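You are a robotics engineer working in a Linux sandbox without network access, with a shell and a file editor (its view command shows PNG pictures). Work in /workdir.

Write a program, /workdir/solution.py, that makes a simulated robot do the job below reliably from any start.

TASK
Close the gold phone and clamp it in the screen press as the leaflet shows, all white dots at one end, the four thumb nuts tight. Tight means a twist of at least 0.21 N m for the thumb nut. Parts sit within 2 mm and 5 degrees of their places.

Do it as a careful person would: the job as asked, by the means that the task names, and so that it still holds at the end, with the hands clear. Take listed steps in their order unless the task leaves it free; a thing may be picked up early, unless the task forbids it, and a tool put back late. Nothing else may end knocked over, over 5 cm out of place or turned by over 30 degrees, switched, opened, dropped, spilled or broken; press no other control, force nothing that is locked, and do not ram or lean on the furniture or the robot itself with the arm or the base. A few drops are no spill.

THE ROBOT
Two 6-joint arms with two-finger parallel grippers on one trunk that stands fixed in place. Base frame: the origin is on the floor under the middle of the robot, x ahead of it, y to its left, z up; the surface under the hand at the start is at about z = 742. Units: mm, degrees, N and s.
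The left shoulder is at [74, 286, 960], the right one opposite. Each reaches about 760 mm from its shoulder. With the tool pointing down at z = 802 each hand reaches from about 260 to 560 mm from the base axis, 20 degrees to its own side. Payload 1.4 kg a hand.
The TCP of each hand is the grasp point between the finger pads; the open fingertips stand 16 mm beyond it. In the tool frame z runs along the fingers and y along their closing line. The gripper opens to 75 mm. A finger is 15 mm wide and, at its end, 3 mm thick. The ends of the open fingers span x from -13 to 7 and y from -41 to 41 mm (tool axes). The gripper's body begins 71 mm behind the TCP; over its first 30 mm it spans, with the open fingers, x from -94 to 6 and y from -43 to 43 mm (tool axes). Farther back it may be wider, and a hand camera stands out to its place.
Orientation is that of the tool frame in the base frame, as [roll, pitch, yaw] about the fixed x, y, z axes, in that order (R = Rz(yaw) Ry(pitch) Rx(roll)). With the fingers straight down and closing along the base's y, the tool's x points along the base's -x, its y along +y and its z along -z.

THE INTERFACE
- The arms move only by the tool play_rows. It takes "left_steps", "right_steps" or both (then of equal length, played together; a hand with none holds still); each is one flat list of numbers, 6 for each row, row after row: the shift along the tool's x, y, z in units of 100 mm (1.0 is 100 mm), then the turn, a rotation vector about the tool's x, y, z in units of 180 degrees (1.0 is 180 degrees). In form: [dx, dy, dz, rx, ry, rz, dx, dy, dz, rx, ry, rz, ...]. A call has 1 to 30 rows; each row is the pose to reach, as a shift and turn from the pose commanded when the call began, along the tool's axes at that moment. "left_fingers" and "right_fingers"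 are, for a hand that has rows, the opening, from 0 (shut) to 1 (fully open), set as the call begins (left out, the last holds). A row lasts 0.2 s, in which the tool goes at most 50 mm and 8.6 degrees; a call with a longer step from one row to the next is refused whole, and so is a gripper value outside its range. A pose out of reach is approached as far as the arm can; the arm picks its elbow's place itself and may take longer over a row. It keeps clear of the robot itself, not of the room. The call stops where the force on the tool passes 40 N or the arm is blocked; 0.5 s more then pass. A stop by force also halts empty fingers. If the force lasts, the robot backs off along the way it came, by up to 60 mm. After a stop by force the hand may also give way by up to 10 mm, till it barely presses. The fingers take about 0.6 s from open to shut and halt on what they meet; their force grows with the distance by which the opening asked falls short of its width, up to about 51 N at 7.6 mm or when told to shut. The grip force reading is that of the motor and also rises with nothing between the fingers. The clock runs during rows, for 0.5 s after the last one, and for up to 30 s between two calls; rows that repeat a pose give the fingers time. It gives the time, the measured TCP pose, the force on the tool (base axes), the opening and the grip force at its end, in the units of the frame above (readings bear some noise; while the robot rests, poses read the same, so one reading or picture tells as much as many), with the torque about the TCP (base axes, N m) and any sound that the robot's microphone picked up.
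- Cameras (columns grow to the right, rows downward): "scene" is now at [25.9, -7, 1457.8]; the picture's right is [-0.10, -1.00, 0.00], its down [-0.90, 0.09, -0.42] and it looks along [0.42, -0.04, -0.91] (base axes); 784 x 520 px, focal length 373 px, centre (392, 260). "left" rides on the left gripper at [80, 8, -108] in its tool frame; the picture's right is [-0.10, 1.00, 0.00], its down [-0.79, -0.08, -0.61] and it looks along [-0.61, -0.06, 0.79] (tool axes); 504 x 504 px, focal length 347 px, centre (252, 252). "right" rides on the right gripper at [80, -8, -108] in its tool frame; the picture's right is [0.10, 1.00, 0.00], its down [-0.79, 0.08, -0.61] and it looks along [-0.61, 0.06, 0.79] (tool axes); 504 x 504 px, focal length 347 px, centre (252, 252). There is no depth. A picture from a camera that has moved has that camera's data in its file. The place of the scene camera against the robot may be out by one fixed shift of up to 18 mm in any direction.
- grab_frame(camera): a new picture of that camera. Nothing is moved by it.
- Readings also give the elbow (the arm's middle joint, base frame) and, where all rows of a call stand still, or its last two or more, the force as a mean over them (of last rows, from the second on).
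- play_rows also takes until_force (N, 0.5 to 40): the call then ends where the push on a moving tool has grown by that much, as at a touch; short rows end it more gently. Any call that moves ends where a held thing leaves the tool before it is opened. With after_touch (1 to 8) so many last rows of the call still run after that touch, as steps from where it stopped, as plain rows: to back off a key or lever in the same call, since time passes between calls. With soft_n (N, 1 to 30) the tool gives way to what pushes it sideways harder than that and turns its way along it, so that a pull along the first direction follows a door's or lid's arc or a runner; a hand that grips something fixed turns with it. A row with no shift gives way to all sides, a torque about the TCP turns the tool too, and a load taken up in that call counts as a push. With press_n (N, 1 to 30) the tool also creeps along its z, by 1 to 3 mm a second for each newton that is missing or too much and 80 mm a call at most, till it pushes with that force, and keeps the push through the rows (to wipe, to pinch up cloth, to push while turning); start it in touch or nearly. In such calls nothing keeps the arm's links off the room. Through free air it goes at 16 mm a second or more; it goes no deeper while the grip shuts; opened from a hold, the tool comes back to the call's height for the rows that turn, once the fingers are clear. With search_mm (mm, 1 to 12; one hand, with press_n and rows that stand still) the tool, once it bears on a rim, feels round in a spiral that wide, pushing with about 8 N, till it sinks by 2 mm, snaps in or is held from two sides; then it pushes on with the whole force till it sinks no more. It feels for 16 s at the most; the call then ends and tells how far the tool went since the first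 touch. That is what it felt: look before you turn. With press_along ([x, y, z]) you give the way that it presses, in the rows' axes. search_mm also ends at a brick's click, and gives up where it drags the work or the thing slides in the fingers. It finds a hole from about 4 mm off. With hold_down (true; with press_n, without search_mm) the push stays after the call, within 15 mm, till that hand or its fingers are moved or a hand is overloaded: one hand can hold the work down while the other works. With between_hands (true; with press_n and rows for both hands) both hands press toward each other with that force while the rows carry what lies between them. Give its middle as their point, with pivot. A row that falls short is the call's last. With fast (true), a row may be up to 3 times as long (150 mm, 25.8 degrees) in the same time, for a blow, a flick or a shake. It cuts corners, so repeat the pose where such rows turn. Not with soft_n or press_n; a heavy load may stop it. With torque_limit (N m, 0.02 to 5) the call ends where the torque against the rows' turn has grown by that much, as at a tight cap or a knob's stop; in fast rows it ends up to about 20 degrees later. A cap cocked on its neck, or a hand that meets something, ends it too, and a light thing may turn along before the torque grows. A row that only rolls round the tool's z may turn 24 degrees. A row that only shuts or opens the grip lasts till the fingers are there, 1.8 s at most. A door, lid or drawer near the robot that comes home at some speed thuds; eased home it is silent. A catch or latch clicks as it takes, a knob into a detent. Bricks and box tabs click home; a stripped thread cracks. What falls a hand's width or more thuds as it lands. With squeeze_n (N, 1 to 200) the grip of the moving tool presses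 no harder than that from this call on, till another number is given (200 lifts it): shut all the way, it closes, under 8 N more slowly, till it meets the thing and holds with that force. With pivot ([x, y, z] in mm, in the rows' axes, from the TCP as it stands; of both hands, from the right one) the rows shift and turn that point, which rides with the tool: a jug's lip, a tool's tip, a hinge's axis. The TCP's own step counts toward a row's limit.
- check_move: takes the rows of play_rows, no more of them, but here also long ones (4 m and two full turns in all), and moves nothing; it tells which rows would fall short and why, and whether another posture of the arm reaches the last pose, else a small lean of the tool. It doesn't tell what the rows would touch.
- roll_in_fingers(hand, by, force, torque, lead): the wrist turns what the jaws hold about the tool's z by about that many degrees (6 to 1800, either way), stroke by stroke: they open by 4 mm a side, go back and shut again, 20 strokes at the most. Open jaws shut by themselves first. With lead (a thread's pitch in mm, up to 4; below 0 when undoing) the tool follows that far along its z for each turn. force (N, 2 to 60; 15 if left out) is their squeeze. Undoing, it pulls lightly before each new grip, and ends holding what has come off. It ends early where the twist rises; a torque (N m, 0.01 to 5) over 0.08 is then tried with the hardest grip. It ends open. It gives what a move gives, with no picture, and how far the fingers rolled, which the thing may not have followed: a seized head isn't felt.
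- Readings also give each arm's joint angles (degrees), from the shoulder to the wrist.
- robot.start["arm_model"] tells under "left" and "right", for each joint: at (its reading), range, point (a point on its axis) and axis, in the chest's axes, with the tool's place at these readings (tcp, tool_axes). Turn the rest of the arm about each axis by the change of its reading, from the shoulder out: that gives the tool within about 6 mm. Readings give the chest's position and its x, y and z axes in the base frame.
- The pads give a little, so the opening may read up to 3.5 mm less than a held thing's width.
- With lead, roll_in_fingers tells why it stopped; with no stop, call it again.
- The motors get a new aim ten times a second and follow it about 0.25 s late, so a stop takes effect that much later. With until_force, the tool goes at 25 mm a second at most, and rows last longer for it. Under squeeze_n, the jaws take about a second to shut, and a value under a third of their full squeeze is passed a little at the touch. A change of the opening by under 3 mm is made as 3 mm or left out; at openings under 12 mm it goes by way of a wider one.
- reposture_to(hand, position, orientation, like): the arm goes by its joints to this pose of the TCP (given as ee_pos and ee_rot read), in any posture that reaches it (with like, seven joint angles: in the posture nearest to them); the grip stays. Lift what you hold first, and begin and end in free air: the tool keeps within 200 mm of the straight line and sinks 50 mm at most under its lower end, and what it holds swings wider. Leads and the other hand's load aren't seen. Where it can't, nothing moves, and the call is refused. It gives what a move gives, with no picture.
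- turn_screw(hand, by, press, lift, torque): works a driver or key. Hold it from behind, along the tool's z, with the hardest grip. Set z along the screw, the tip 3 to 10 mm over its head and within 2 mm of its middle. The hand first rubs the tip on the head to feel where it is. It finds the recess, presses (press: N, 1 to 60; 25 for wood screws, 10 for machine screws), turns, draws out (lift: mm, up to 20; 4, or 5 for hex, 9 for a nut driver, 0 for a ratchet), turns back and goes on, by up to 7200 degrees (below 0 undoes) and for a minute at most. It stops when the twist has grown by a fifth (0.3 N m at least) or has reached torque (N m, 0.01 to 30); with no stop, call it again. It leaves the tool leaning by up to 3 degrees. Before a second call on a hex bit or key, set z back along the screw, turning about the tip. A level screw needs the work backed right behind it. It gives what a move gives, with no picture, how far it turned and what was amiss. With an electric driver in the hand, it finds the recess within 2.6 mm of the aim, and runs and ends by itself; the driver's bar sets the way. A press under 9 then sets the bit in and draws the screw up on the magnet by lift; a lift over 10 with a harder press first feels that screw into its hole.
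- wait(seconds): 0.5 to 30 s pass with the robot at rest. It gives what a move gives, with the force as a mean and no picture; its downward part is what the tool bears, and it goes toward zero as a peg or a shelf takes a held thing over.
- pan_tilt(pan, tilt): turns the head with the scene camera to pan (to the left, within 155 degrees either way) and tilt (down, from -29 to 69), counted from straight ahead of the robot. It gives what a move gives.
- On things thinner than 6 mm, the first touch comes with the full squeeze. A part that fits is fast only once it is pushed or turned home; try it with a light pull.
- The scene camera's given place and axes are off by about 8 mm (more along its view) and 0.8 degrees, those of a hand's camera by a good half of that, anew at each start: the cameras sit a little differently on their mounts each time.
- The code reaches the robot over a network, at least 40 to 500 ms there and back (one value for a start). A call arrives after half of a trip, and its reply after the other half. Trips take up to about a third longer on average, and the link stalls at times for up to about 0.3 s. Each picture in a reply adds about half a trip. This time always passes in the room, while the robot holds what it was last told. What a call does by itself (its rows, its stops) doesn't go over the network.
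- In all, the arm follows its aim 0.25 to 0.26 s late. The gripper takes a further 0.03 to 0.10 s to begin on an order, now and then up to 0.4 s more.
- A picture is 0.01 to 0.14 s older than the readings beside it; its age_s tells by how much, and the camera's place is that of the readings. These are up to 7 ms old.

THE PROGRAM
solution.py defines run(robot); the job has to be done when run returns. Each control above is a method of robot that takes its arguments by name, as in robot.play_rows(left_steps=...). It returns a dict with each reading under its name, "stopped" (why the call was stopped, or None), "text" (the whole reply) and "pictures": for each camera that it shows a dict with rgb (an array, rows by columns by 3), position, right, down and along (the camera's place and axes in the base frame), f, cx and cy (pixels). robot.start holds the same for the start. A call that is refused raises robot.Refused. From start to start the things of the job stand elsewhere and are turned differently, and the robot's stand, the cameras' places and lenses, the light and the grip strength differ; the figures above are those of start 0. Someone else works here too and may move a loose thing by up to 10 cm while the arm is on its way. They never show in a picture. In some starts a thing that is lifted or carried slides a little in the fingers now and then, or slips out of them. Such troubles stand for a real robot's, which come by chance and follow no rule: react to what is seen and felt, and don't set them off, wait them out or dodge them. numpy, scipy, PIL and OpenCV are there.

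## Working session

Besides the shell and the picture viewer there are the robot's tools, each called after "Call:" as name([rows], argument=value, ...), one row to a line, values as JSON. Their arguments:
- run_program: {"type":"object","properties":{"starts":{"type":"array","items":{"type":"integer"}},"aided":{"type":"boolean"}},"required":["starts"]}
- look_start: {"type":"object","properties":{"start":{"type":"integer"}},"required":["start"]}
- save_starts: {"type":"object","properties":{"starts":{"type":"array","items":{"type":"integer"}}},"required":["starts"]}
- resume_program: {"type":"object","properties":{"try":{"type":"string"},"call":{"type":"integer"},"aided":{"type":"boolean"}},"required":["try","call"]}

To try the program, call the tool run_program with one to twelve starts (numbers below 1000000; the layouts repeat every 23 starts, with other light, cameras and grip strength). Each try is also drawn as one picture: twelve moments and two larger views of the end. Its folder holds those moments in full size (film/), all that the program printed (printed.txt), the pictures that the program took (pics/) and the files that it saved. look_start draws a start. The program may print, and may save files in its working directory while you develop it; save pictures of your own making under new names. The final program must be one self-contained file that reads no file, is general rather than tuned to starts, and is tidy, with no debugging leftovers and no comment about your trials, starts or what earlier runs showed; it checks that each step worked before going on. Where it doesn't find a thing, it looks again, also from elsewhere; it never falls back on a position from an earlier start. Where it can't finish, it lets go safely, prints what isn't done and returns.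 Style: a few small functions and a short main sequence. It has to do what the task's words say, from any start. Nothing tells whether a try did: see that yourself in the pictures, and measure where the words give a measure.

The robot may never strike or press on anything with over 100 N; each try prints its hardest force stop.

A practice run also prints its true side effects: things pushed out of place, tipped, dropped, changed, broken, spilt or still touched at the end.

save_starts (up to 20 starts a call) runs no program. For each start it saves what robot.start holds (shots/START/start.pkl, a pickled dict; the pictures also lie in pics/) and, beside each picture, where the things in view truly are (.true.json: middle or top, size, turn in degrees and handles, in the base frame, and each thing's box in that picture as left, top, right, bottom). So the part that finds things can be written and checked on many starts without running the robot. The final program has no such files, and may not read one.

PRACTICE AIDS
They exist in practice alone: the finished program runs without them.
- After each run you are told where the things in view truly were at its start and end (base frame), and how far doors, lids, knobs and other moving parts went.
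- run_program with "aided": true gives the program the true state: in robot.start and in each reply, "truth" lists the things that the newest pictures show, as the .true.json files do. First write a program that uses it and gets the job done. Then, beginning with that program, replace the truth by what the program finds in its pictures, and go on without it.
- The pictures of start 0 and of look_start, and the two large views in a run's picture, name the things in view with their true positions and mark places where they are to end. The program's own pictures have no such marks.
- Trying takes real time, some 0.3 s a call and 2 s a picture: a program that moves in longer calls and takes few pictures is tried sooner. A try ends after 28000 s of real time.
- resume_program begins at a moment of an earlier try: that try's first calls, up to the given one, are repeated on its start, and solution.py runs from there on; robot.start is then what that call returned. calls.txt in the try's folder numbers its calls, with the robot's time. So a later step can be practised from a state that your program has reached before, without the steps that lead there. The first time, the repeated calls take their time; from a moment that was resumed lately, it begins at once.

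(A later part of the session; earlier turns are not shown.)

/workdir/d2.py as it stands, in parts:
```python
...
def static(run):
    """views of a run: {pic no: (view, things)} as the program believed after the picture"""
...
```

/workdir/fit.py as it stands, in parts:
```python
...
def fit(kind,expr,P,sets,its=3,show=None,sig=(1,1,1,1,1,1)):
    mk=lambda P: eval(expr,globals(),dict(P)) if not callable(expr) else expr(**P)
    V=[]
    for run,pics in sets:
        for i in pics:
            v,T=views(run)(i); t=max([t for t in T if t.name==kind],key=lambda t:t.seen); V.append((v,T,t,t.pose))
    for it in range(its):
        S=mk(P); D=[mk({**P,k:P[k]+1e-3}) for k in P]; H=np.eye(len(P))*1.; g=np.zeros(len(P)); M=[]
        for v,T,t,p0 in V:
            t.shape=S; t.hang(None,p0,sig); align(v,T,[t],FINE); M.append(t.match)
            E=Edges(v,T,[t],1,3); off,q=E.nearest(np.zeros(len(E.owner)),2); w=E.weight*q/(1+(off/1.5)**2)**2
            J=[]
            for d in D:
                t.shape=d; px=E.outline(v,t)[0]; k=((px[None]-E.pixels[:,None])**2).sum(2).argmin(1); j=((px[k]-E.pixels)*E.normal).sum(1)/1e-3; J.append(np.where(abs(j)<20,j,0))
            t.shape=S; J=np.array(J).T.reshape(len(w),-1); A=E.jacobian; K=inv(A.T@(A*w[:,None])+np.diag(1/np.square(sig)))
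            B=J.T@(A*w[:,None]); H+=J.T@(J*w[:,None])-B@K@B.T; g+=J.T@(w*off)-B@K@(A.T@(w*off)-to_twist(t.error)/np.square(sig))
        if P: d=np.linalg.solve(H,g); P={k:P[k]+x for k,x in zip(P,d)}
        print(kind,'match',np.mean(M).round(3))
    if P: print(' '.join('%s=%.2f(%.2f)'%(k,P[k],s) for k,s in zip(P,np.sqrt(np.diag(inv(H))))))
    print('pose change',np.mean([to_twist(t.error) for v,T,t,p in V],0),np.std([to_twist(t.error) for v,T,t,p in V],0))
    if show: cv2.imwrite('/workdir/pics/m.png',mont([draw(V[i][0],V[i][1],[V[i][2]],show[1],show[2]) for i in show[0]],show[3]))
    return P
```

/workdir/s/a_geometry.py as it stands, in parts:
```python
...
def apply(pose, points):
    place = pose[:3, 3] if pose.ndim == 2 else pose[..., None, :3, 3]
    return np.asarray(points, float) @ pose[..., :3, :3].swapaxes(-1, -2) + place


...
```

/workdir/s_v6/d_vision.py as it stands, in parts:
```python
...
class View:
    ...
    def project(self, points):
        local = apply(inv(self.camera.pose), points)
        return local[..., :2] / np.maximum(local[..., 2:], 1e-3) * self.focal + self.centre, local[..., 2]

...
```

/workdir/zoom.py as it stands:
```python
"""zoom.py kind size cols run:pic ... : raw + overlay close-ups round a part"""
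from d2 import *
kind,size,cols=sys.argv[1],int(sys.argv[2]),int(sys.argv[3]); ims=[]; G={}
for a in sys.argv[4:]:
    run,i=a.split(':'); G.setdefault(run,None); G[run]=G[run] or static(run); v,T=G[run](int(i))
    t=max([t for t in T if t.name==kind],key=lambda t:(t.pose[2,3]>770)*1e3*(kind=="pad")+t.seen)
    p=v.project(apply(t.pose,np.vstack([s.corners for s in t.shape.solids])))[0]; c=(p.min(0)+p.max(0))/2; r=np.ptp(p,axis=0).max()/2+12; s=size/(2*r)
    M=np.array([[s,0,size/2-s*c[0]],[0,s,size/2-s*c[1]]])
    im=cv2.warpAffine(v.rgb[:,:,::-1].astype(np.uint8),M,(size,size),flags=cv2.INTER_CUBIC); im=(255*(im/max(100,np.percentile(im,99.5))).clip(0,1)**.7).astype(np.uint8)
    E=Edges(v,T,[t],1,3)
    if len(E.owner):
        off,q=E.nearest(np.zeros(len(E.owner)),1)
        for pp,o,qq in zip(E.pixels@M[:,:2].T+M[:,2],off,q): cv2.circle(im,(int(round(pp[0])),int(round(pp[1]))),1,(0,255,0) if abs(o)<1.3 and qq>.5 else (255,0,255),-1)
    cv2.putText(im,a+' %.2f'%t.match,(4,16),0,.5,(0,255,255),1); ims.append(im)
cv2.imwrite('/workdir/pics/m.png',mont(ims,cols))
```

View /workdir/pics/m.png

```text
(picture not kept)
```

```bash
cd /workdir && sed -n 1,215p s/d_vision.py
```

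```text
# ---------------------------------------------------------------- matching shapes to a picture

CHANNELS = np.float32([[0.3, 0.5, 0.2], [1.0, -1.0, 0.0], [0.5, 0.5, -1.0]])
WIDE = ((4, 16), (2, 6), (1, 4), (1, 3))
NEAR = ((2, 9), (1, 4), (1, 3))
FINE = ((1, 6), (1, 3))
SHINY = ("plate", "screen", "nut")
GOOD_MATCH, SURE_MATCH, WELL_SEEN = 0.45, 0.65, 15


def cast(things, camera, slopes):
    """Colour, depth and index of the thing that each ray from a camera meets first."""
    rays = np.c_[slopes.reshape(-1, 2), np.ones(slopes.size // 2)]
    u, v = rays[:, 0].copy(), rays[:, 1].copy()
    colour, depth, owner = np.full(rays.shape, 150.0), np.full(len(rays), np.inf), np.full(len(rays), -1)
    for index, thing in enumerate(things):
        pose = thing.pose
        eye, back, up = inv(pose) @ camera, inv(camera) @ pose, (0, 0, 1) if thing.kind == "robot" else pose[Z, :3]
        for solid in thing.shape.solids:
            corners = apply(back, solid.corners)
            at = corners[:, :2] / np.maximum(corners[:, 2:], 1e-3)
            low, high = (at.min(0), at.max(0)) if corners[:, 2].min() > 1 else ((-9, -9), (9, 9))
            near = np.flatnonzero((u >= low[0]) & (u <= high[0]) & (v >= low[1]) & (v <= high[1]))
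            if not len(near) or corners[:, 2].max() < 1:
                continue
            slope = rays[near] @ (solid.planes[:, :3] @ eye[:3, :3]).T + 1e-12
            reach = -(solid.planes @ eye[:, 3]) / slope
            entry = np.where(slope < 0, reach, -np.inf)
            first = entry.max(1)
            hit = (first < np.where(slope > 0, reach, np.inf).min(1)) & (first > 0) & (first < depth[near])
            near = near[hit]
            colour[near], depth[near], owner[near] = solid.colours(up)[entry[hit].argmax(1)], first[hit], index
    shape = slopes.shape[:-1]
    return (colour @ CHANNELS.T).reshape(*shape, 3), depth.reshape(shape), owner.reshape(shape)


def tops(things, points):
    """The height of these things, seen from far above, at each point."""
    sky = shift(*points.reshape(-1, 3).mean(0)[:2], 1e5) @ turn(X, 180.0)
    rays = apply(inv(sky), points)
    return np.maximum(1e5 - cast(things, sky, rays[..., :2] / rays[..., 2:])[1], SURFACE - 2)


def resting(shape, pose, supports):
    """The pose in which a shape comes to lie on what is under it."""
    foot = shape.grid(27, 9, 0) * (*(1 - 2.5 / shape.half), 0)
    heights = tops(supports, apply(levelled(pose, SURFACE), foot))
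    along, across, height = linprog((0, 0, 1), -(foot + (0, 0, 1)), -heights, bounds=(None, None)).x
    return levelled(pose, height) @ turn(Y, -np.degrees(np.arctan(along))) @ turn(X, np.degrees(np.arctan(across)))


class View:
    """A picture, in brightness and two colour differences, and the node of its camera."""

    def __init__(self, picture, camera):
        rgb = picture["rgb"].astype(np.float32)
        self.camera, self.focal = camera, picture["f"]
        self.centre, self.size = np.array([picture["cx"], picture["cy"]]) - 0.5, np.array(rgb.shape[1::-1])
        self.rgb = rgb  #DEV
        some = rgb[::6, ::6].reshape(-1, 3) + 1
        tint = some / some.mean(1, keepdims=True)
        grey = np.median(tint[np.ptp(tint, axis=1) <= max(0.35, np.ptp(tint, axis=1).min())], 0)
        image = rgb / grey @ CHANNELS.T
        self.levels = {step: cv2.GaussianBlur(image, (0, 0), blur) for step, blur in ((1, 0.6), (2, 1.6), (4, 3.4))}

    def project(self, points):
        local = apply(inv(self.camera.pose), points)
        return local[..., :2] / np.maximum(local[..., 2:], 1e-3) * self.focal + self.centre, local[..., 2]

    def inside(self, pixels, border=0):
        return ((pixels > border) & (pixels < self.size - 1 - border)).all(-1)

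    def sample(self, pixels, step=1):
        u, v = np.moveaxis(np.clip(pixels, -1e4, 1e4).astype(np.float32), -1, 0)
        return cv2.remap(self.levels[step], u, v, cv2.INTER_LINEAR, borderMode=cv2.BORDER_REPLICATE)

    def cast(self, things, pixels):
        return cast(things, self.camera.pose, (pixels - self.centre) / self.focal)

    def shows_face(self, things, part):
        """Whether most of a part's upper face is in sight, and not edge on."""
        pixels = self.project(apply(part.pose, part.shape.grid(7, 5, part.shape.face) * (0.8, 0.8, 1)))[0]
        own = [index for index, thing in enumerate(things) if thing is part or thing.rests_on(part)]
        eye = apply(inv(part.pose), self.camera.pose[:3, 3])
        return abs(eye[Z]) > 0.35 * norm(eye) and (self.inside(pixels) & np.isin(self.cast(things, pixels)[2], own)).mean() > 0.5

    def shows_reversed(self, things, part):
        """Whether the mark of a part shows at the other end than it should."""
        mark = part.shape.solids[1].corners.mean(0) + 0.6 * combinations((-1, 1), (-1, 1), (0,)).T
        pixels = self.project(apply(part.pose, [mark, mark * (-1, -1, 1)]))[0]
        colour, _, owner = self.cast(things, pixels)
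        expected, seen = (np.subtract(*pair.mean(1)) for pair in (colour, self.sample(pixels)))
        shown = self.inside(pixels).all() and (owner == things.index(part)).all()
        return shown and seen @ expected < -0.35 * expected @ expected


class Edges:
    """The edge points that a view should show, and how well the picture matches at offsets across each."""

    def __init__(self, view, things, wanted, step, reach):
        self.step, self.offsets = step, np.arange(-2 * reach, 2 * reach + 1) * step / 2
        self.gather(view, wanted)
        self.keep(view.inside(self.pixels, 3 * step) & (self.depth > 20))
        self.keep(view.cast(things, self.pixels)[1] > self.depth - 0.3)
        self.expect(view, things, wanted)
        if len(self.owner):
            self.compare(view, reach)

    def keep(self, mask):
        for name in ("owner", "shiny", "weight", "pixels", "depth", "normal", "jacobian"):
            setattr(self, name, getattr(self, name)[mask])

    def gather(self, view, wanted):
        columns = [self.outline(view, thing) for thing in wanted]
        self.owner = np.repeat(np.arange(len(wanted)), [len(column[0]) for column in columns])
        self.shiny = np.array([thing.kind in SHINY for thing in wanted])[self.owner]
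        *plain, blocks = zip(*columns)
        self.pixels, self.depth, self.normal, self.weight = map(np.concatenate, plain)
        self.jacobian = block_diag(*blocks)

    def outline(self, view, thing):
        """Pixel, depth, normal, weight and shift per twist for a thing's silhouette and sharp edges."""
        pose, rows = inv(view.camera.pose) @ thing.pose, thing.shape.samples
        sight = inv(pose)[:3, 3] - rows[:, :3]
        one, other = (sight * rows[:, 6:9]).sum(1) > 0, (sight * rows[:, 9:12]).sum(1) > 0
        rows = rows[(one != other) | (one & ((rows[:, 6:9] * rows[:, 9:12]).sum(1) < 0.5))][::self.step]
        local, direction = apply(pose, rows[:, :3]), rows[:, 3:6] @ pose[:3, :3].T
        depth = np.maximum(local[:, 2:], 1)
        flat = local[:, :2] / depth
        along = direction[:, :2] - flat * direction[:, 2:]
        length = norm(along, axis=1) + 1e-9
        normal = along[:, ::-1] * (1, -1) / length[:, None]
        pull = np.c_[normal, -(flat * normal).sum(1)] * view.focal / depth @ pose[:3, :3]
        weight = rows[:, 12] * np.minimum(1, length * np.minimum(1, view.focal / depth[:, 0]))
        jacobian = np.c_[pull, np.radians(np.cross(rows[:, :3], pull))]
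        return flat * view.focal + view.centre, depth[:, 0], normal, weight, jacobian

    def expect(self, view, things, wanted):
        across = np.arange(-9.5, 10) * self.step / 2
        colour, _, owner = view.cast(things, self.pixels[:, None] + across[:, None] * self.normal[:, None])
        slope = np.diff(colour, axis=1)
        contrast = norm(slope[:, 9], axis=1)
        masks = [index for index, thing in enumerate(things) if thing.kind == "robot" and thing not in wanted]
        good = (contrast > 12) & ~np.isin(owner, masks).any(1)
        self.weight = self.weight * np.minimum(1, contrast / 70) ** 2
        self.keep(good)
        self.pattern = gaussian_filter1d(slope[good], 2.2, axis=1, mode="constant")[:, 3:-3]

    def compare(self, view, reach):
        """Correlates with the pattern; on shiny things also with reversed brightness, at colour edges by hue alone."""
        across = np.arange(-2 * reach - 6.5, 2 * reach + 7) * self.step / 2
        line = self.pixels[:, None] + across[:, None] * self.normal[:, None]
        along = (self.normal[:, ::-1] * (1, -1))[:, None] * self.step
        slope = np.diff(sum(view.sample(line + k * along, self.step) for k in (-1.3, 0, 1.3)) / 3, axis=1)
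        window = np.exp(-0.5 * (np.arange(-6, 7) / 4.0) ** 2)
        slide = np.lib.stride_tricks.sliding_window_view
        cross = np.einsum("nsck,nkc->nsc", slide(slope, 13, axis=1), self.pattern * window[:, None])
        own, seen = (window @ self.pattern ** 2)[:, None], slide(slope ** 2, 13, axis=1) @ window

        def correlation(weights):
            size = np.abs(weights)
            return cross @ weights / np.sqrt((own @ size + 4) * ((seen + 0.06 * own) @ size + 4))

        self.score = np.max([correlation((1, 1, 1)), 0.8 * correlation((-1, 1, 1)) * self.shiny[:, None],
                             0.9 * correlation((0, 1, 1)) * (own @ (0, 1, 1) > 250)], 0)

    def rough(self, prior):
        """The offsets, within a few sigma of the prior, that lay the most edges on good matches."""
        rng = np.random.default_rng(0)
        pick = rng.permutation(len(self.owner))[:350]
        modes, sizes, _ = np.linalg.svd(self.jacobian @ np.linalg.cholesky(prior), full_matrices=False)
        modes = (modes * sizes)[:, :10]
        count = modes.shape[1]
        mean, spread = np.zeros(count), np.eye(count)
        for width in (9, 7, 5, 5, 3, 1):
            table = np.pad(maximum_filter1d(np.clip(self.score[pick], 0, 1) ** 3, width, axis=1), ((0, 0), (1, 1)))
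            tries = np.vstack([mean, rng.multivariate_normal(mean, spread, 1200)])
            cell = np.clip((tries @ modes[pick].T - self.offsets[0]) * 2 / self.step + 1.5, 0, table.shape[1] - 1)
            gain = table[np.arange(len(pick)), cell.astype(int)] @ self.weight[pick] / self.weight[pick].sum()
            best = tries[np.argsort(0.003 * (tries ** 2).sum(1) - gain)[:50]]
            mean, spread = best[:4].mean(0), np.cov(best.T) + 1e-5 * np.eye(count)
        return modes @ best[0]

    def nearest(self, expected, width):
        """Offset and quality of the best match near the expected offset of each edge."""
        score, rows = self.score, np.arange(len(self.score))
        peak = (score[:, 1:-1] >= score[:, :-2]) & (score[:, 1:-1] > score[:, 2:])
        distance = (self.offsets[1:-1] - expected[:, None]) / width
        k = (np.clip(score[:, 1:-1], 0, 1) ** 2 * peak / (1 + distance ** 2)).argmax(1) + 1
        a, b, c = score[rows, k - 1], score[rows, k], score[rows, k + 1]
        fraction = np.clip(0.5 * (a - c) / np.minimum(a - 2 * b + c, -1e-9), -0.5, 0.5)
        return self.offsets[k] + fraction * self.step / 2, np.clip((b - 0.4) / 0.35, 0, 1) * peak[rows, k - 1]

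    def fit(self, prior, moved, expected, weight):
        """Robust least squares. Gives the gain, the pull on the prior and how well each edge matches."""
        for width in np.array([2.0, 1.4, 1.0, 0.7, 0.7]) * self.step:
            offset, quality = self.nearest(expected, 1.5 * width)
            trust = weight * quality / (1 + ((offset - expected) / width) ** 2) ** 2 / self.step ** 2
            information = self.jacobian.T @ (self.jacobian * trust[:, None])
            damping = inv(np.eye(len(prior)) + information @ prior)
            pull = damping @ (self.jacobian.T @ (trust * offset) + information @ moved)
            expected = self.jacobian @ (prior @ pull - moved)
        return damping @ information, pull, quality * (np.abs(offset - expected) < 1.3 * self.step)


def align(view, things, wanted, schedule):
    """Updates the belief so that the edges of `wanted` fit the picture, and notes how well each one does."""
    belief = view.camera.belief
    total, counted, learnt = np.zeros(len(belief.cov)), np.ones(len(wanted)), 0.0
    jitter = np.diag(np.tile(np.square([0.15, 0.15, 0.3, 0.3, 0.3, 0.15]), len(wanted)))
    for thing in wanted:
        thing.seen = thing.match = 0.0
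    for step, reach in schedule:
```

```bash
cd /workdir && sed -i 's/key=lambda t:t.seen)/key=lambda t:(t.pose[2,3]>770)*1e3*(kind=="pad")+t.seen)/' zoom.py; python3 zoom.py pad 450 3 042_start60:76 042_start60:77 038_start60:78 2>&1 | tail -2
```

```text
(no output)
```

View /workdir/pics/m.png

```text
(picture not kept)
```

```bash
cd /workdir && python3 - <<'E' 2>&1 | tail -12
from d2 import *
for run,i in (('042_start60',76),('042_start60',77),('038_start60',78),('042_start60',71)):
    v,T=static(run)(i); B=[t for t in T if t.name=='base'][0]
    P=v.project(apply(B.pose,np.array([(-30,20,36),(-30,42,16),(30,-20,36),(20,-42,16),(-75,20,16)],float)))[0].astype(int).clip(0,503)
    print(run,i,[v.rgb[y,x].astype(int).tolist() for x,y in P], v.rgb[...,0].max(), (v.rgb[...,0]>245).mean())
E
sed -n 215,280p s/d_vision.py
```

```text
042_start60 76 [[255, 173, 95], [255, 133, 105], [255, 143, 71], [255, 107, 82], [254, 152, 126]] 255.0 0.29986693751574706
042_start60 77 [[255, 181, 102], [255, 126, 97], [255, 164, 83], [253, 105, 80], [251, 137, 109]] 255.0 0.32285761526832957
038_start60 78 [[254, 139, 70], [255, 111, 85], [255, 102, 51], [213, 83, 64], [255, 149, 76]] 255.0 0.2668847631645251
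042_start60 71 [[255, 175, 95], [255, 138, 110], [252, 141, 67], [255, 158, 80], [253, 184, 105]] 255.0 0.350430681531872
    for step, reach in schedule:
        edges = Edges(view, things, wanted, step, reach)
        if len(edges.owner) < 10:
            continue
        relative = np.vstack([thing.jacobian(thing.pose) - view.camera.jacobian(thing.pose) for thing in wanted])
        lever = belief.cov @ relative.T
        prior = relative @ lever + jitter
        expected = edges.rough(prior) if (step, reach) == schedule[0] else np.zeros(len(edges.owner))
        gain, pull, good = edges.fit(prior, relative @ total, expected, edges.weight * counted[edges.owner])
        belief.nudge(lever @ pull - total)
        total, learnt = lever @ pull, lever @ gain @ lever.T
        for index, thing in enumerate(wanted):
            weight = edges.weight * (edges.owner == index)
            thing.seen, thing.match = weight.sum(), weight @ good / (weight.sum() + 1e-9)
            counted[index] = step > 1 or (thing.match > 0.3 and thing.seen > 5)
    belief.cov = belief.cov - learnt
    belief.cov = (belief.cov + belief.cov.T) / 2


# ---------------------------------------------------------------- finding shapes in a picture

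def features(image):
    """Colour slopes and hue, scaled so that faint and strong ones count almost alike."""
    image = cv2.GaussianBlur(np.float32(image), (0, 0), 0.9)
    slopes = np.dstack([cv2.Sobel(image, -1, 1, 0), cv2.Sobel(image, -1, 0, 1)])
    hue = image[..., 1:] / (image[..., :1] + 20)
    return (slopes / np.sqrt((slopes ** 2).sum(2, keepdims=True) + 40 ** 2),
            hue / np.sqrt((hue ** 2).sum(2, keepdims=True) + 0.25 ** 2))


def ground_pixels(view, middle, cells, cell):
    span = np.arange(-cells, cells + 1) * cell
    return view.project(middle + np.dstack([*np.meshgrid(span, span), np.zeros((len(span), len(span)))]))[0]


def likely_poses(view, thing, attitude, ground, others, radius, count=12):
    """Likeness and pose where the picture, seen from above, looks most like a thing, within `radius` of it."""
    start, shape, first = thing.pose[:3, 3], thing.shape, heading(thing.pose) - SYMMETRY.get(thing.kind, 0) / 2
    cell = max(1.0, norm(shape.half) / 45, radius / 220)
    middle, small, large = start + (0, 0, shape.face), int(norm(shape.half) / cell) + 5, int(radius / cell)
    pixels, patch = ground_pixels(view, middle, large + small, cell), ground_pixels(view, middle, small, cell)
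    free = view.inside(pixels, 2) & (view.cast(others, pixels)[2] < 0)
    free = cv2.erode(np.float32(free), np.ones((3, 3)))[..., None]
    slopes, hue = features(view.sample(pixels))
    size = [fft.next_fast_len(len(pixels), True)] * 2
    spectrum = fft.rfft2(np.dstack([slopes, hue, (hue ** 2).sum(2), np.ones_like(free)]) * free, size, (0, 1))
    peaks = []
    for angle in first + np.arange(0, SYMMETRY.get(thing.kind, 360), 4 if small > 30 else 8):
        thing.local = inv(thing.parent.pose) @ shift(*start) @ turn(Z, angle) @ attitude
        colour, _, owner = view.cast([thing, *ground], patch)
        slopes, hue = features(colour)
        body = np.float32(owner == 0)
        slopes *= cv2.dilate(body, np.ones((5, 5)))[..., None]
        body = 0.3 * body[..., None] / (body.sum() + 1)
        kernel = np.dstack([slopes / ((slopes ** 2).sum() + 1), 2 * hue * body, -body, -(hue ** 2 * body).sum(2)])
        product = (spectrum * fft.rfft2(kernel, size, (0, 1)).conj()).sum(2)
        score = np.float32(fft.irfft2(product, size)[:2 * large + 1, :2 * large + 1])
        y, x = np.nonzero(score == cv2.dilate(score, np.ones((9, 9))))
        peaks += [(score[y[k], x[k]], x[k] - large, y[k] - large, angle) for k in np.argsort(-score[y, x])[:count]]
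    found = []
    for likeness, x, y, angle in sorted(peaks, reverse=True):
        pose = shift(cell * x, cell * y) @ shift(*start) @ turn(Z, angle) @ attitude
        if len(found) < count and all(norm(to_twist(inv(other) @ pose)) > 15 for _, other in found):
            found.append((likeness, pose))
    return found
```

```bash
cd /workdir && ls && wc -l s/*.py && cat s/d_vision.py
```

```text
G.json
att.py
ba.py
ba0.pkl
bias.py
build.py
d2.py
dev.py
devhead.py
drops.py
e1.py
e2.py
e3.py
e4.py
e5.py
e6.py
e9.py
ed.py
errdata.py
faults.txt
fin.py
firstpics.pkl
fit.py
fl.sh
geo.py
jj.py
lg.sh
limit.txt
mont.py
nplot.py
nutturns.py
ny.py
o0.txt
p2.py
pics
r1.py
r2.py
r3.py
refit.py
resume.txt
rp.py
runs
s
s_v1
s_v2
s_v3
s_v4
s_v5
s_v6
shots
slips.py
solution.py
src
start0
sv.py
t1.py
t10.py
t11.py
t12.py
t13.py
t14.py
t15.py
t16.py
t17.py
t18.py
t19.py
t2.py
t20.py
t21.py
t22.py
t23.py
t24.py
t25.py
t26.py
t27.py
t28.py
t29.py
t3.py
t30.py
t31.py
t32.py
t33.npy
t33.py
t34.py
t35.py
t36.py
t37.py
t38.py
t39.py
t4.py
t40.py
t41.py
t42.py
t43.py
t5.py
t6.py
t7.py
t8.py
t9.py
tab.py
tr.py
trk.py
tt.py
tw.sh
x1.py
x2.py
x3.py
x4.py
x5.py
x6.py
x7.py
x8.py
zoom.py
  124 s/a_geometry.py
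  129 s/b_shapes.py
   66 s/c_belief.py
  279 s/d_vision.py
  169 s/e_arm.py
  161 s/f_bench.py
  306 s/g_plan.py
   98 s/h_skills.py
  283 s/i_parts.py
  135 s/j_nuts.py
   53 s/z_main.py
 1803 total


# ---------------------------------------------------------------- matching shapes to a picture

CHANNELS = np.float32([[0.3, 0.5, 0.2], [1.0, -1.0, 0.0], [0.5, 0.5, -1.0]])
WIDE = ((4, 16), (2, 6), (1, 4), (1, 3))
NEAR = ((2, 9), (1, 4), (1, 3))
FINE = ((1, 6), (1, 3))
SHINY = ("plate", "screen", "nut")
GOOD_MATCH, SURE_MATCH, WELL_SEEN = 0.45, 0.65, 15


def cast(things, camera, slopes):
    """Colour, depth and index of the thing that each ray from a camera meets first."""
    rays = np.c_[slopes.reshape(-1, 2), np.ones(slopes.size // 2)]
    u, v = rays[:, 0].copy(), rays[:, 1].copy()
    colour, depth, owner = np.full(rays.shape, 150.0), np.full(len(rays), np.inf), np.full(len(rays), -1)
    for index, thing in enumerate(things):
        pose = thing.pose
        eye, back, up = inv(pose) @ camera, inv(camera) @ pose, (0, 0, 1) if thing.kind == "robot" else pose[Z, :3]
        for solid in thing.shape.solids:
            corners = apply(back, solid.corners)
            at = corners[:, :2] / np.maximum(corners[:, 2:], 1e-3)
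            low, high = (at.min(0), at.max(0)) if corners[:, 2].min() > 1 else ((-9, -9), (9, 9))
            near = np.flatnonzero((u >= low[0]) & (u <= high[0]) & (v >= low[1]) & (v <= high[1]))
            if not len(near) or corners[:, 2].max() < 1:
                continue
            slope = rays[near] @ (solid.planes[:, :3] @ eye[:3, :3]).T + 1e-12
            reach = -(solid.planes @ eye[:, 3]) / slope
            entry = np.where(slope < 0, reach, -np.inf)
            first = entry.max(1)
            hit = (first < np.where(slope > 0, reach, np.inf).min(1)) & (first > 0) & (first < depth[near])
            near = near[hit]
            colour[near], depth[near], owner[near] = solid.colours(up)[entry[hit].argmax(1)], first[hit], index
    shape = slopes.shape[:-1]
    return (colour @ CHANNELS.T).reshape(*shape, 3), depth.reshape(shape), owner.reshape(shape)


def tops(things, points):
    """The height of these things, seen from far above, at each point."""
    sky = shift(*points.reshape(-1, 3).mean(0)[:2], 1e5) @ turn(X, 180.0)
    rays = apply(inv(sky), points)
    return np.maximum(1e5 - cast(things, sky, rays[..., :2] / rays[..., 2:])[1], SURFACE - 2)


def resting(shape, pose, supports):
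    """The pose in which a shape comes to lie on what is under it."""
    foot = shape.grid(27, 9, 0) * (*(1 - 2.5 / shape.half), 0)
    heights = tops(supports, apply(levelled(pose, SURFACE), foot))
    along, across, height = linprog((0, 0, 1), -(foot + (0, 0, 1)), -heights, bounds=(None, None)).x
    return levelled(pose, height) @ turn(Y, -np.degrees(np.arctan(along))) @ turn(X, np.degrees(np.arctan(across)))


class View:
    """A picture, in brightness and two colour differences, and the node of its camera."""

    def __init__(self, picture, camera):
        rgb = picture["rgb"].astype(np.float32)
        self.camera, self.focal = camera, picture["f"]
        self.centre, self.size = np.array([picture["cx"], picture["cy"]]) - 0.5, np.array(rgb.shape[1::-1])
        self.rgb = rgb  #DEV
        some = rgb[::6, ::6].reshape(-1, 3) + 1
        tint = some / some.mean(1, keepdims=True)
        grey = np.median(tint[np.ptp(tint, axis=1) <= max(0.35, np.ptp(tint, axis=1).min())], 0)
        image = rgb / grey @ CHANNELS.T
        self.levels = {step: cv2.GaussianBlur(image, (0, 0), blur) for step, blur in ((1, 0.6), (2, 1.6), (4, 3.4))}

    def project(self, points):
        local = apply(inv(self.camera.pose), points)
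        return local[..., :2] / np.maximum(local[..., 2:], 1e-3) * self.focal + self.centre, local[..., 2]

    def inside(self, pixels, border=0):
        return ((pixels > border) & (pixels < self.size - 1 - border)).all(-1)

    def sample(self, pixels, step=1):
        u, v = np.moveaxis(np.clip(pixels, -1e4, 1e4).astype(np.float32), -1, 0)
        return cv2.remap(self.levels[step], u, v, cv2.INTER_LINEAR, borderMode=cv2.BORDER_REPLICATE)

    def cast(self, things, pixels):
        return cast(things, self.camera.pose, (pixels - self.centre) / self.focal)

    def shows_face(self, things, part):
        """Whether most of a part's upper face is in sight, and not edge on."""
        pixels = self.project(apply(part.pose, part.shape.grid(7, 5, part.shape.face) * (0.8, 0.8, 1)))[0]
        own = [index for index, thing in enumerate(things) if thing is part or thing.rests_on(part)]
        eye = apply(inv(part.pose), self.camera.pose[:3, 3])
        return abs(eye[Z]) > 0.35 * norm(eye) and (self.inside(pixels) & np.isin(self.cast(things, pixels)[2], own)).mean() > 0.5

    def shows_reversed(self, things, part):
        """Whether the mark of a part shows at the other end than it should."""
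        mark = part.shape.solids[1].corners.mean(0) + 0.6 * combinations((-1, 1), (-1, 1), (0,)).T
        pixels = self.project(apply(part.pose, [mark, mark * (-1, -1, 1)]))[0]
        colour, _, owner = self.cast(things, pixels)
        expected, seen = (np.subtract(*pair.mean(1)) for pair in (colour, self.sample(pixels)))
        shown = self.inside(pixels).all() and (owner == things.index(part)).all()
        return shown and seen @ expected < -0.35 * expected @ expected


class Edges:
    """The edge points that a view should show, and how well the picture matches at offsets across each."""

    def __init__(self, view, things, wanted, step, reach):
        self.step, self.offsets = step, np.arange(-2 * reach, 2 * reach + 1) * step / 2
        self.gather(view, wanted)
        self.keep(view.inside(self.pixels, 3 * step) & (self.depth > 20))
        self.keep(view.cast(things, self.pixels)[1] > self.depth - 0.3)
        self.expect(view, things, wanted)
        if len(self.owner):
            self.compare(view, reach)

    def keep(self, mask):
        for name in ("owner", "shiny", "weight", "pixels", "depth", "normal", "jacobian"):
            setattr(self, name, getattr(self, name)[mask])

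    def gather(self, view, wanted):
        columns = [self.outline(view, thing) for thing in wanted]
        self.owner = np.repeat(np.arange(len(wanted)), [len(column[0]) for column in columns])
        self.shiny = np.array([thing.kind in SHINY for thing in wanted])[self.owner]
        *plain, blocks = zip(*columns)
        self.pixels, self.depth, self.normal, self.weight = map(np.concatenate, plain)
        self.jacobian = block_diag(*blocks)

    def outline(self, view, thing):
        """Pixel, depth, normal, weight and shift per twist for a thing's silhouette and sharp edges."""
        pose, rows = inv(view.camera.pose) @ thing.pose, thing.shape.samples
        sight = inv(pose)[:3, 3] - rows[:, :3]
        one, other = (sight * rows[:, 6:9]).sum(1) > 0, (sight * rows[:, 9:12]).sum(1) > 0
        rows = rows[(one != other) | (one & ((rows[:, 6:9] * rows[:, 9:12]).sum(1) < 0.5))][::self.step]
        local, direction = apply(pose, rows[:, :3]), rows[:, 3:6] @ pose[:3, :3].T
        depth = np.maximum(local[:, 2:], 1)
        flat = local[:, :2] / depth
        along = direction[:, :2] - flat * direction[:, 2:]
        length = norm(along, axis=1) + 1e-9
        normal = along[:, ::-1] * (1, -1) / length[:, None]
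        pull = np.c_[normal, -(flat * normal).sum(1)] * view.focal / depth @ pose[:3, :3]
        weight = rows[:, 12] * np.minimum(1, length * np.minimum(1, view.focal / depth[:, 0]))
        jacobian = np.c_[pull, np.radians(np.cross(rows[:, :3], pull))]
        return flat * view.focal + view.centre, depth[:, 0], normal, weight, jacobian

    def expect(self, view, things, wanted):
        across = np.arange(-9.5, 10) * self.step / 2
        colour, _, owner = view.cast(things, self.pixels[:, None] + across[:, None] * self.normal[:, None])
        slope = np.diff(colour, axis=1)
        contrast = norm(slope[:, 9], axis=1)
        masks = [index for index, thing in enumerate(things) if thing.kind == "robot" and thing not in wanted]
        good = (contrast > 12) & ~np.isin(owner, masks).any(1)
        self.weight = self.weight * np.minimum(1, contrast / 70) ** 2
        self.keep(good)
        self.pattern = gaussian_filter1d(slope[good], 2.2, axis=1, mode="constant")[:, 3:-3]

    def compare(self, view, reach):
        """Correlates with the pattern; on shiny things also with reversed brightness, at colour edges by hue alone."""
        across = np.arange(-2 * reach - 6.5, 2 * reach + 7) * self.step / 2
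        line = self.pixels[:, None] + across[:, None] * self.normal[:, None]
        along = (self.normal[:, ::-1] * (1, -1))[:, None] * self.step
        slope = np.diff(sum(view.sample(line + k * along, self.step) for k in (-1.3, 0, 1.3)) / 3, axis=1)
        window = np.exp(-0.5 * (np.arange(-6, 7) / 4.0) ** 2)
        slide = np.lib.stride_tricks.sliding_window_view
        cross = np.einsum("nsck,nkc->nsc", slide(slope, 13, axis=1), self.pattern * window[:, None])
        own, seen = (window @ self.pattern ** 2)[:, None], slide(slope ** 2, 13, axis=1) @ window

        def correlation(weights):
            size = np.abs(weights)
            return cross @ weights / np.sqrt((own @ size + 4) * ((seen + 0.06 * own) @ size + 4))

        self.score = np.max([correlation((1, 1, 1)), 0.8 * correlation((-1, 1, 1)) * self.shiny[:, None],
                             0.9 * correlation((0, 1, 1)) * (own @ (0, 1, 1) > 250)], 0)

    def rough(self, prior):
        """The offsets, within a few sigma of the prior, that lay the most edges on good matches."""
        rng = np.random.default_rng(0)
        pick = rng.permutation(len(self.owner))[:350]
        modes, sizes, _ = np.linalg.svd(self.jacobian @ np.linalg.cholesky(prior), full_matrices=False)
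        modes = (modes * sizes)[:, :10]
        count = modes.shape[1]
        mean, spread = np.zeros(count), np.eye(count)
        for width in (9, 7, 5, 5, 3, 1):
            table = np.pad(maximum_filter1d(np.clip(self.score[pick], 0, 1) ** 3, width, axis=1), ((0, 0), (1, 1)))
            tries = np.vstack([mean, rng.multivariate_normal(mean, spread, 1200)])
            cell = np.clip((tries @ modes[pick].T - self.offsets[0]) * 2 / self.step + 1.5, 0, table.shape[1] - 1)
            gain = table[np.arange(len(pick)), cell.astype(int)] @ self.weight[pick] / self.weight[pick].sum()
            best = tries[np.argsort(0.003 * (tries ** 2).sum(1) - gain)[:50]]
            mean, spread = best[:4].mean(0), np.cov(best.T) + 1e-5 * np.eye(count)
        return modes @ best[0]

    def nearest(self, expected, width):
        """Offset and quality of the best match near the expected offset of each edge."""
        score, rows = self.score, np.arange(len(self.score))
        peak = (score[:, 1:-1] >= score[:, :-2]) & (score[:, 1:-1] > score[:, 2:])
        distance = (self.offsets[1:-1] - expected[:, None]) / width
        k = (np.clip(score[:, 1:-1], 0, 1) ** 2 * peak / (1 + distance ** 2)).argmax(1) + 1
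        a, b, c = score[rows, k - 1], score[rows, k], score[rows, k + 1]
        fraction = np.clip(0.5 * (a - c) / np.minimum(a - 2 * b + c, -1e-9), -0.5, 0.5)
        return self.offsets[k] + fraction * self.step / 2, np.clip((b - 0.4) / 0.35, 0, 1) * peak[rows, k - 1]

    def fit(self, prior, moved, expected, weight):
        """Robust least squares. Gives the gain, the pull on the prior and how well each edge matches."""
        for width in np.array([2.0, 1.4, 1.0, 0.7, 0.7]) * self.step:
            offset, quality = self.nearest(expected, 1.5 * width)
            trust = weight * quality / (1 + ((offset - expected) / width) ** 2) ** 2 / self.step ** 2
            information = self.jacobian.T @ (self.jacobian * trust[:, None])
            damping = inv(np.eye(len(prior)) + information @ prior)
            pull = damping @ (self.jacobian.T @ (trust * offset) + information @ moved)
            expected = self.jacobian @ (prior @ pull - moved)
        return damping @ information, pull, quality * (np.abs(offset - expected) < 1.3 * self.step)


def align(view, things, wanted, schedule):
    """Updates the belief so that the edges of `wanted` fit the picture, and notes how well each one does."""
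    belief = view.camera.belief
    total, counted, learnt = np.zeros(len(belief.cov)), np.ones(len(wanted)), 0.0
    jitter = np.diag(np.tile(np.square([0.15, 0.15, 0.3, 0.3, 0.3, 0.15]), len(wanted)))
    for thing in wanted:
        thing.seen = thing.match = 0.0
    for step, reach in schedule:
        edges = Edges(view, things, wanted, step, reach)
        if len(edges.owner) < 10:
            continue
        relative = np.vstack([thing.jacobian(thing.pose) - view.camera.jacobian(thing.pose) for thing in wanted])
        lever = belief.cov @ relative.T
        prior = relative @ lever + jitter
        expected = edges.rough(prior) if (step, reach) == schedule[0] else np.zeros(len(edges.owner))
        gain, pull, good = edges.fit(prior, relative @ total, expected, edges.weight * counted[edges.owner])
        belief.nudge(lever @ pull - total)
        total, learnt = lever @ pull, lever @ gain @ lever.T
        for index, thing in enumerate(wanted):
            weight = edges.weight * (edges.owner == index)
            thing.seen, thing.match = weight.sum(), weight @ good / (weight.sum() + 1e-9)
            counted[index] = step > 1 or (thing.match > 0.3 and thing.seen > 5)
    belief.cov = belief.cov - learnt
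    belief.cov = (belief.cov + belief.cov.T) / 2


# ---------------------------------------------------------------- finding shapes in a picture

def features(image):
    """Colour slopes and hue, scaled so that faint and strong ones count almost alike."""
    image = cv2.GaussianBlur(np.float32(image), (0, 0), 0.9)
    slopes = np.dstack([cv2.Sobel(image, -1, 1, 0), cv2.Sobel(image, -1, 0, 1)])
    hue = image[..., 1:] / (image[..., :1] + 20)
    return (slopes / np.sqrt((slopes ** 2).sum(2, keepdims=True) + 40 ** 2),
            hue / np.sqrt((hue ** 2).sum(2, keepdims=True) + 0.25 ** 2))


def ground_pixels(view, middle, cells, cell):
    span = np.arange(-cells, cells + 1) * cell
    return view.project(middle + np.dstack([*np.meshgrid(span, span), np.zeros((len(span), len(span)))]))[0]


def likely_poses(view, thing, attitude, ground, others, radius, count=12):
    """Likeness and pose where the picture, seen from above, looks most like a thing, within `radius` of it."""
    start, shape, first = thing.pose[:3, 3], thing.shape, heading(thing.pose) - SYMMETRY.get(thing.kind, 0) / 2
    cell = max(1.0, norm(shape.half) / 45, radius / 220)
    middle, small, large = start + (0, 0, shape.face), int(norm(shape.half) / cell) + 5, int(radius / cell)
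    pixels, patch = ground_pixels(view, middle, large + small, cell), ground_pixels(view, middle, small, cell)
    free = view.inside(pixels, 2) & (view.cast(others, pixels)[2] < 0)
    free = cv2.erode(np.float32(free), np.ones((3, 3)))[..., None]
    slopes, hue = features(view.sample(pixels))
    size = [fft.next_fast_len(len(pixels), True)] * 2
    spectrum = fft.rfft2(np.dstack([slopes, hue, (hue ** 2).sum(2), np.ones_like(free)]) * free, size, (0, 1))
    peaks = []
    for angle in first + np.arange(0, SYMMETRY.get(thing.kind, 360), 4 if small > 30 else 8):
        thing.local = inv(thing.parent.pose) @ shift(*start) @ turn(Z, angle) @ attitude
        colour, _, owner = view.cast([thing, *ground], patch)
        slopes, hue = features(colour)
        body = np.float32(owner == 0)
        slopes *= cv2.dilate(body, np.ones((5, 5)))[..., None]
        body = 0.3 * body[..., None] / (body.sum() + 1)
        kernel = np.dstack([slopes / ((slopes ** 2).sum() + 1), 2 * hue * body, -body, -(hue ** 2 * body).sum(2)])
        product = (spectrum * fft.rfft2(kernel, size, (0, 1)).conj()).sum(2)
        score = np.float32(fft.irfft2(product, size)[:2 * large + 1, :2 * large + 1])
        y, x = np.nonzero(score == cv2.dilate(score, np.ones((9, 9))))
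        peaks += [(score[y[k], x[k]], x[k] - large, y[k] - large, angle) for k in np.argsort(-score[y, x])[:count]]
    found = []
    for likeness, x, y, angle in sorted(peaks, reverse=True):
        pose = shift(cell * x, cell * y) @ shift(*start) @ turn(Z, angle) @ attitude
        if len(found) < count and all(norm(to_twist(inv(other) @ pose)) > 15 for _, other in found):
            found.append((likeness, pose))
    return found
```

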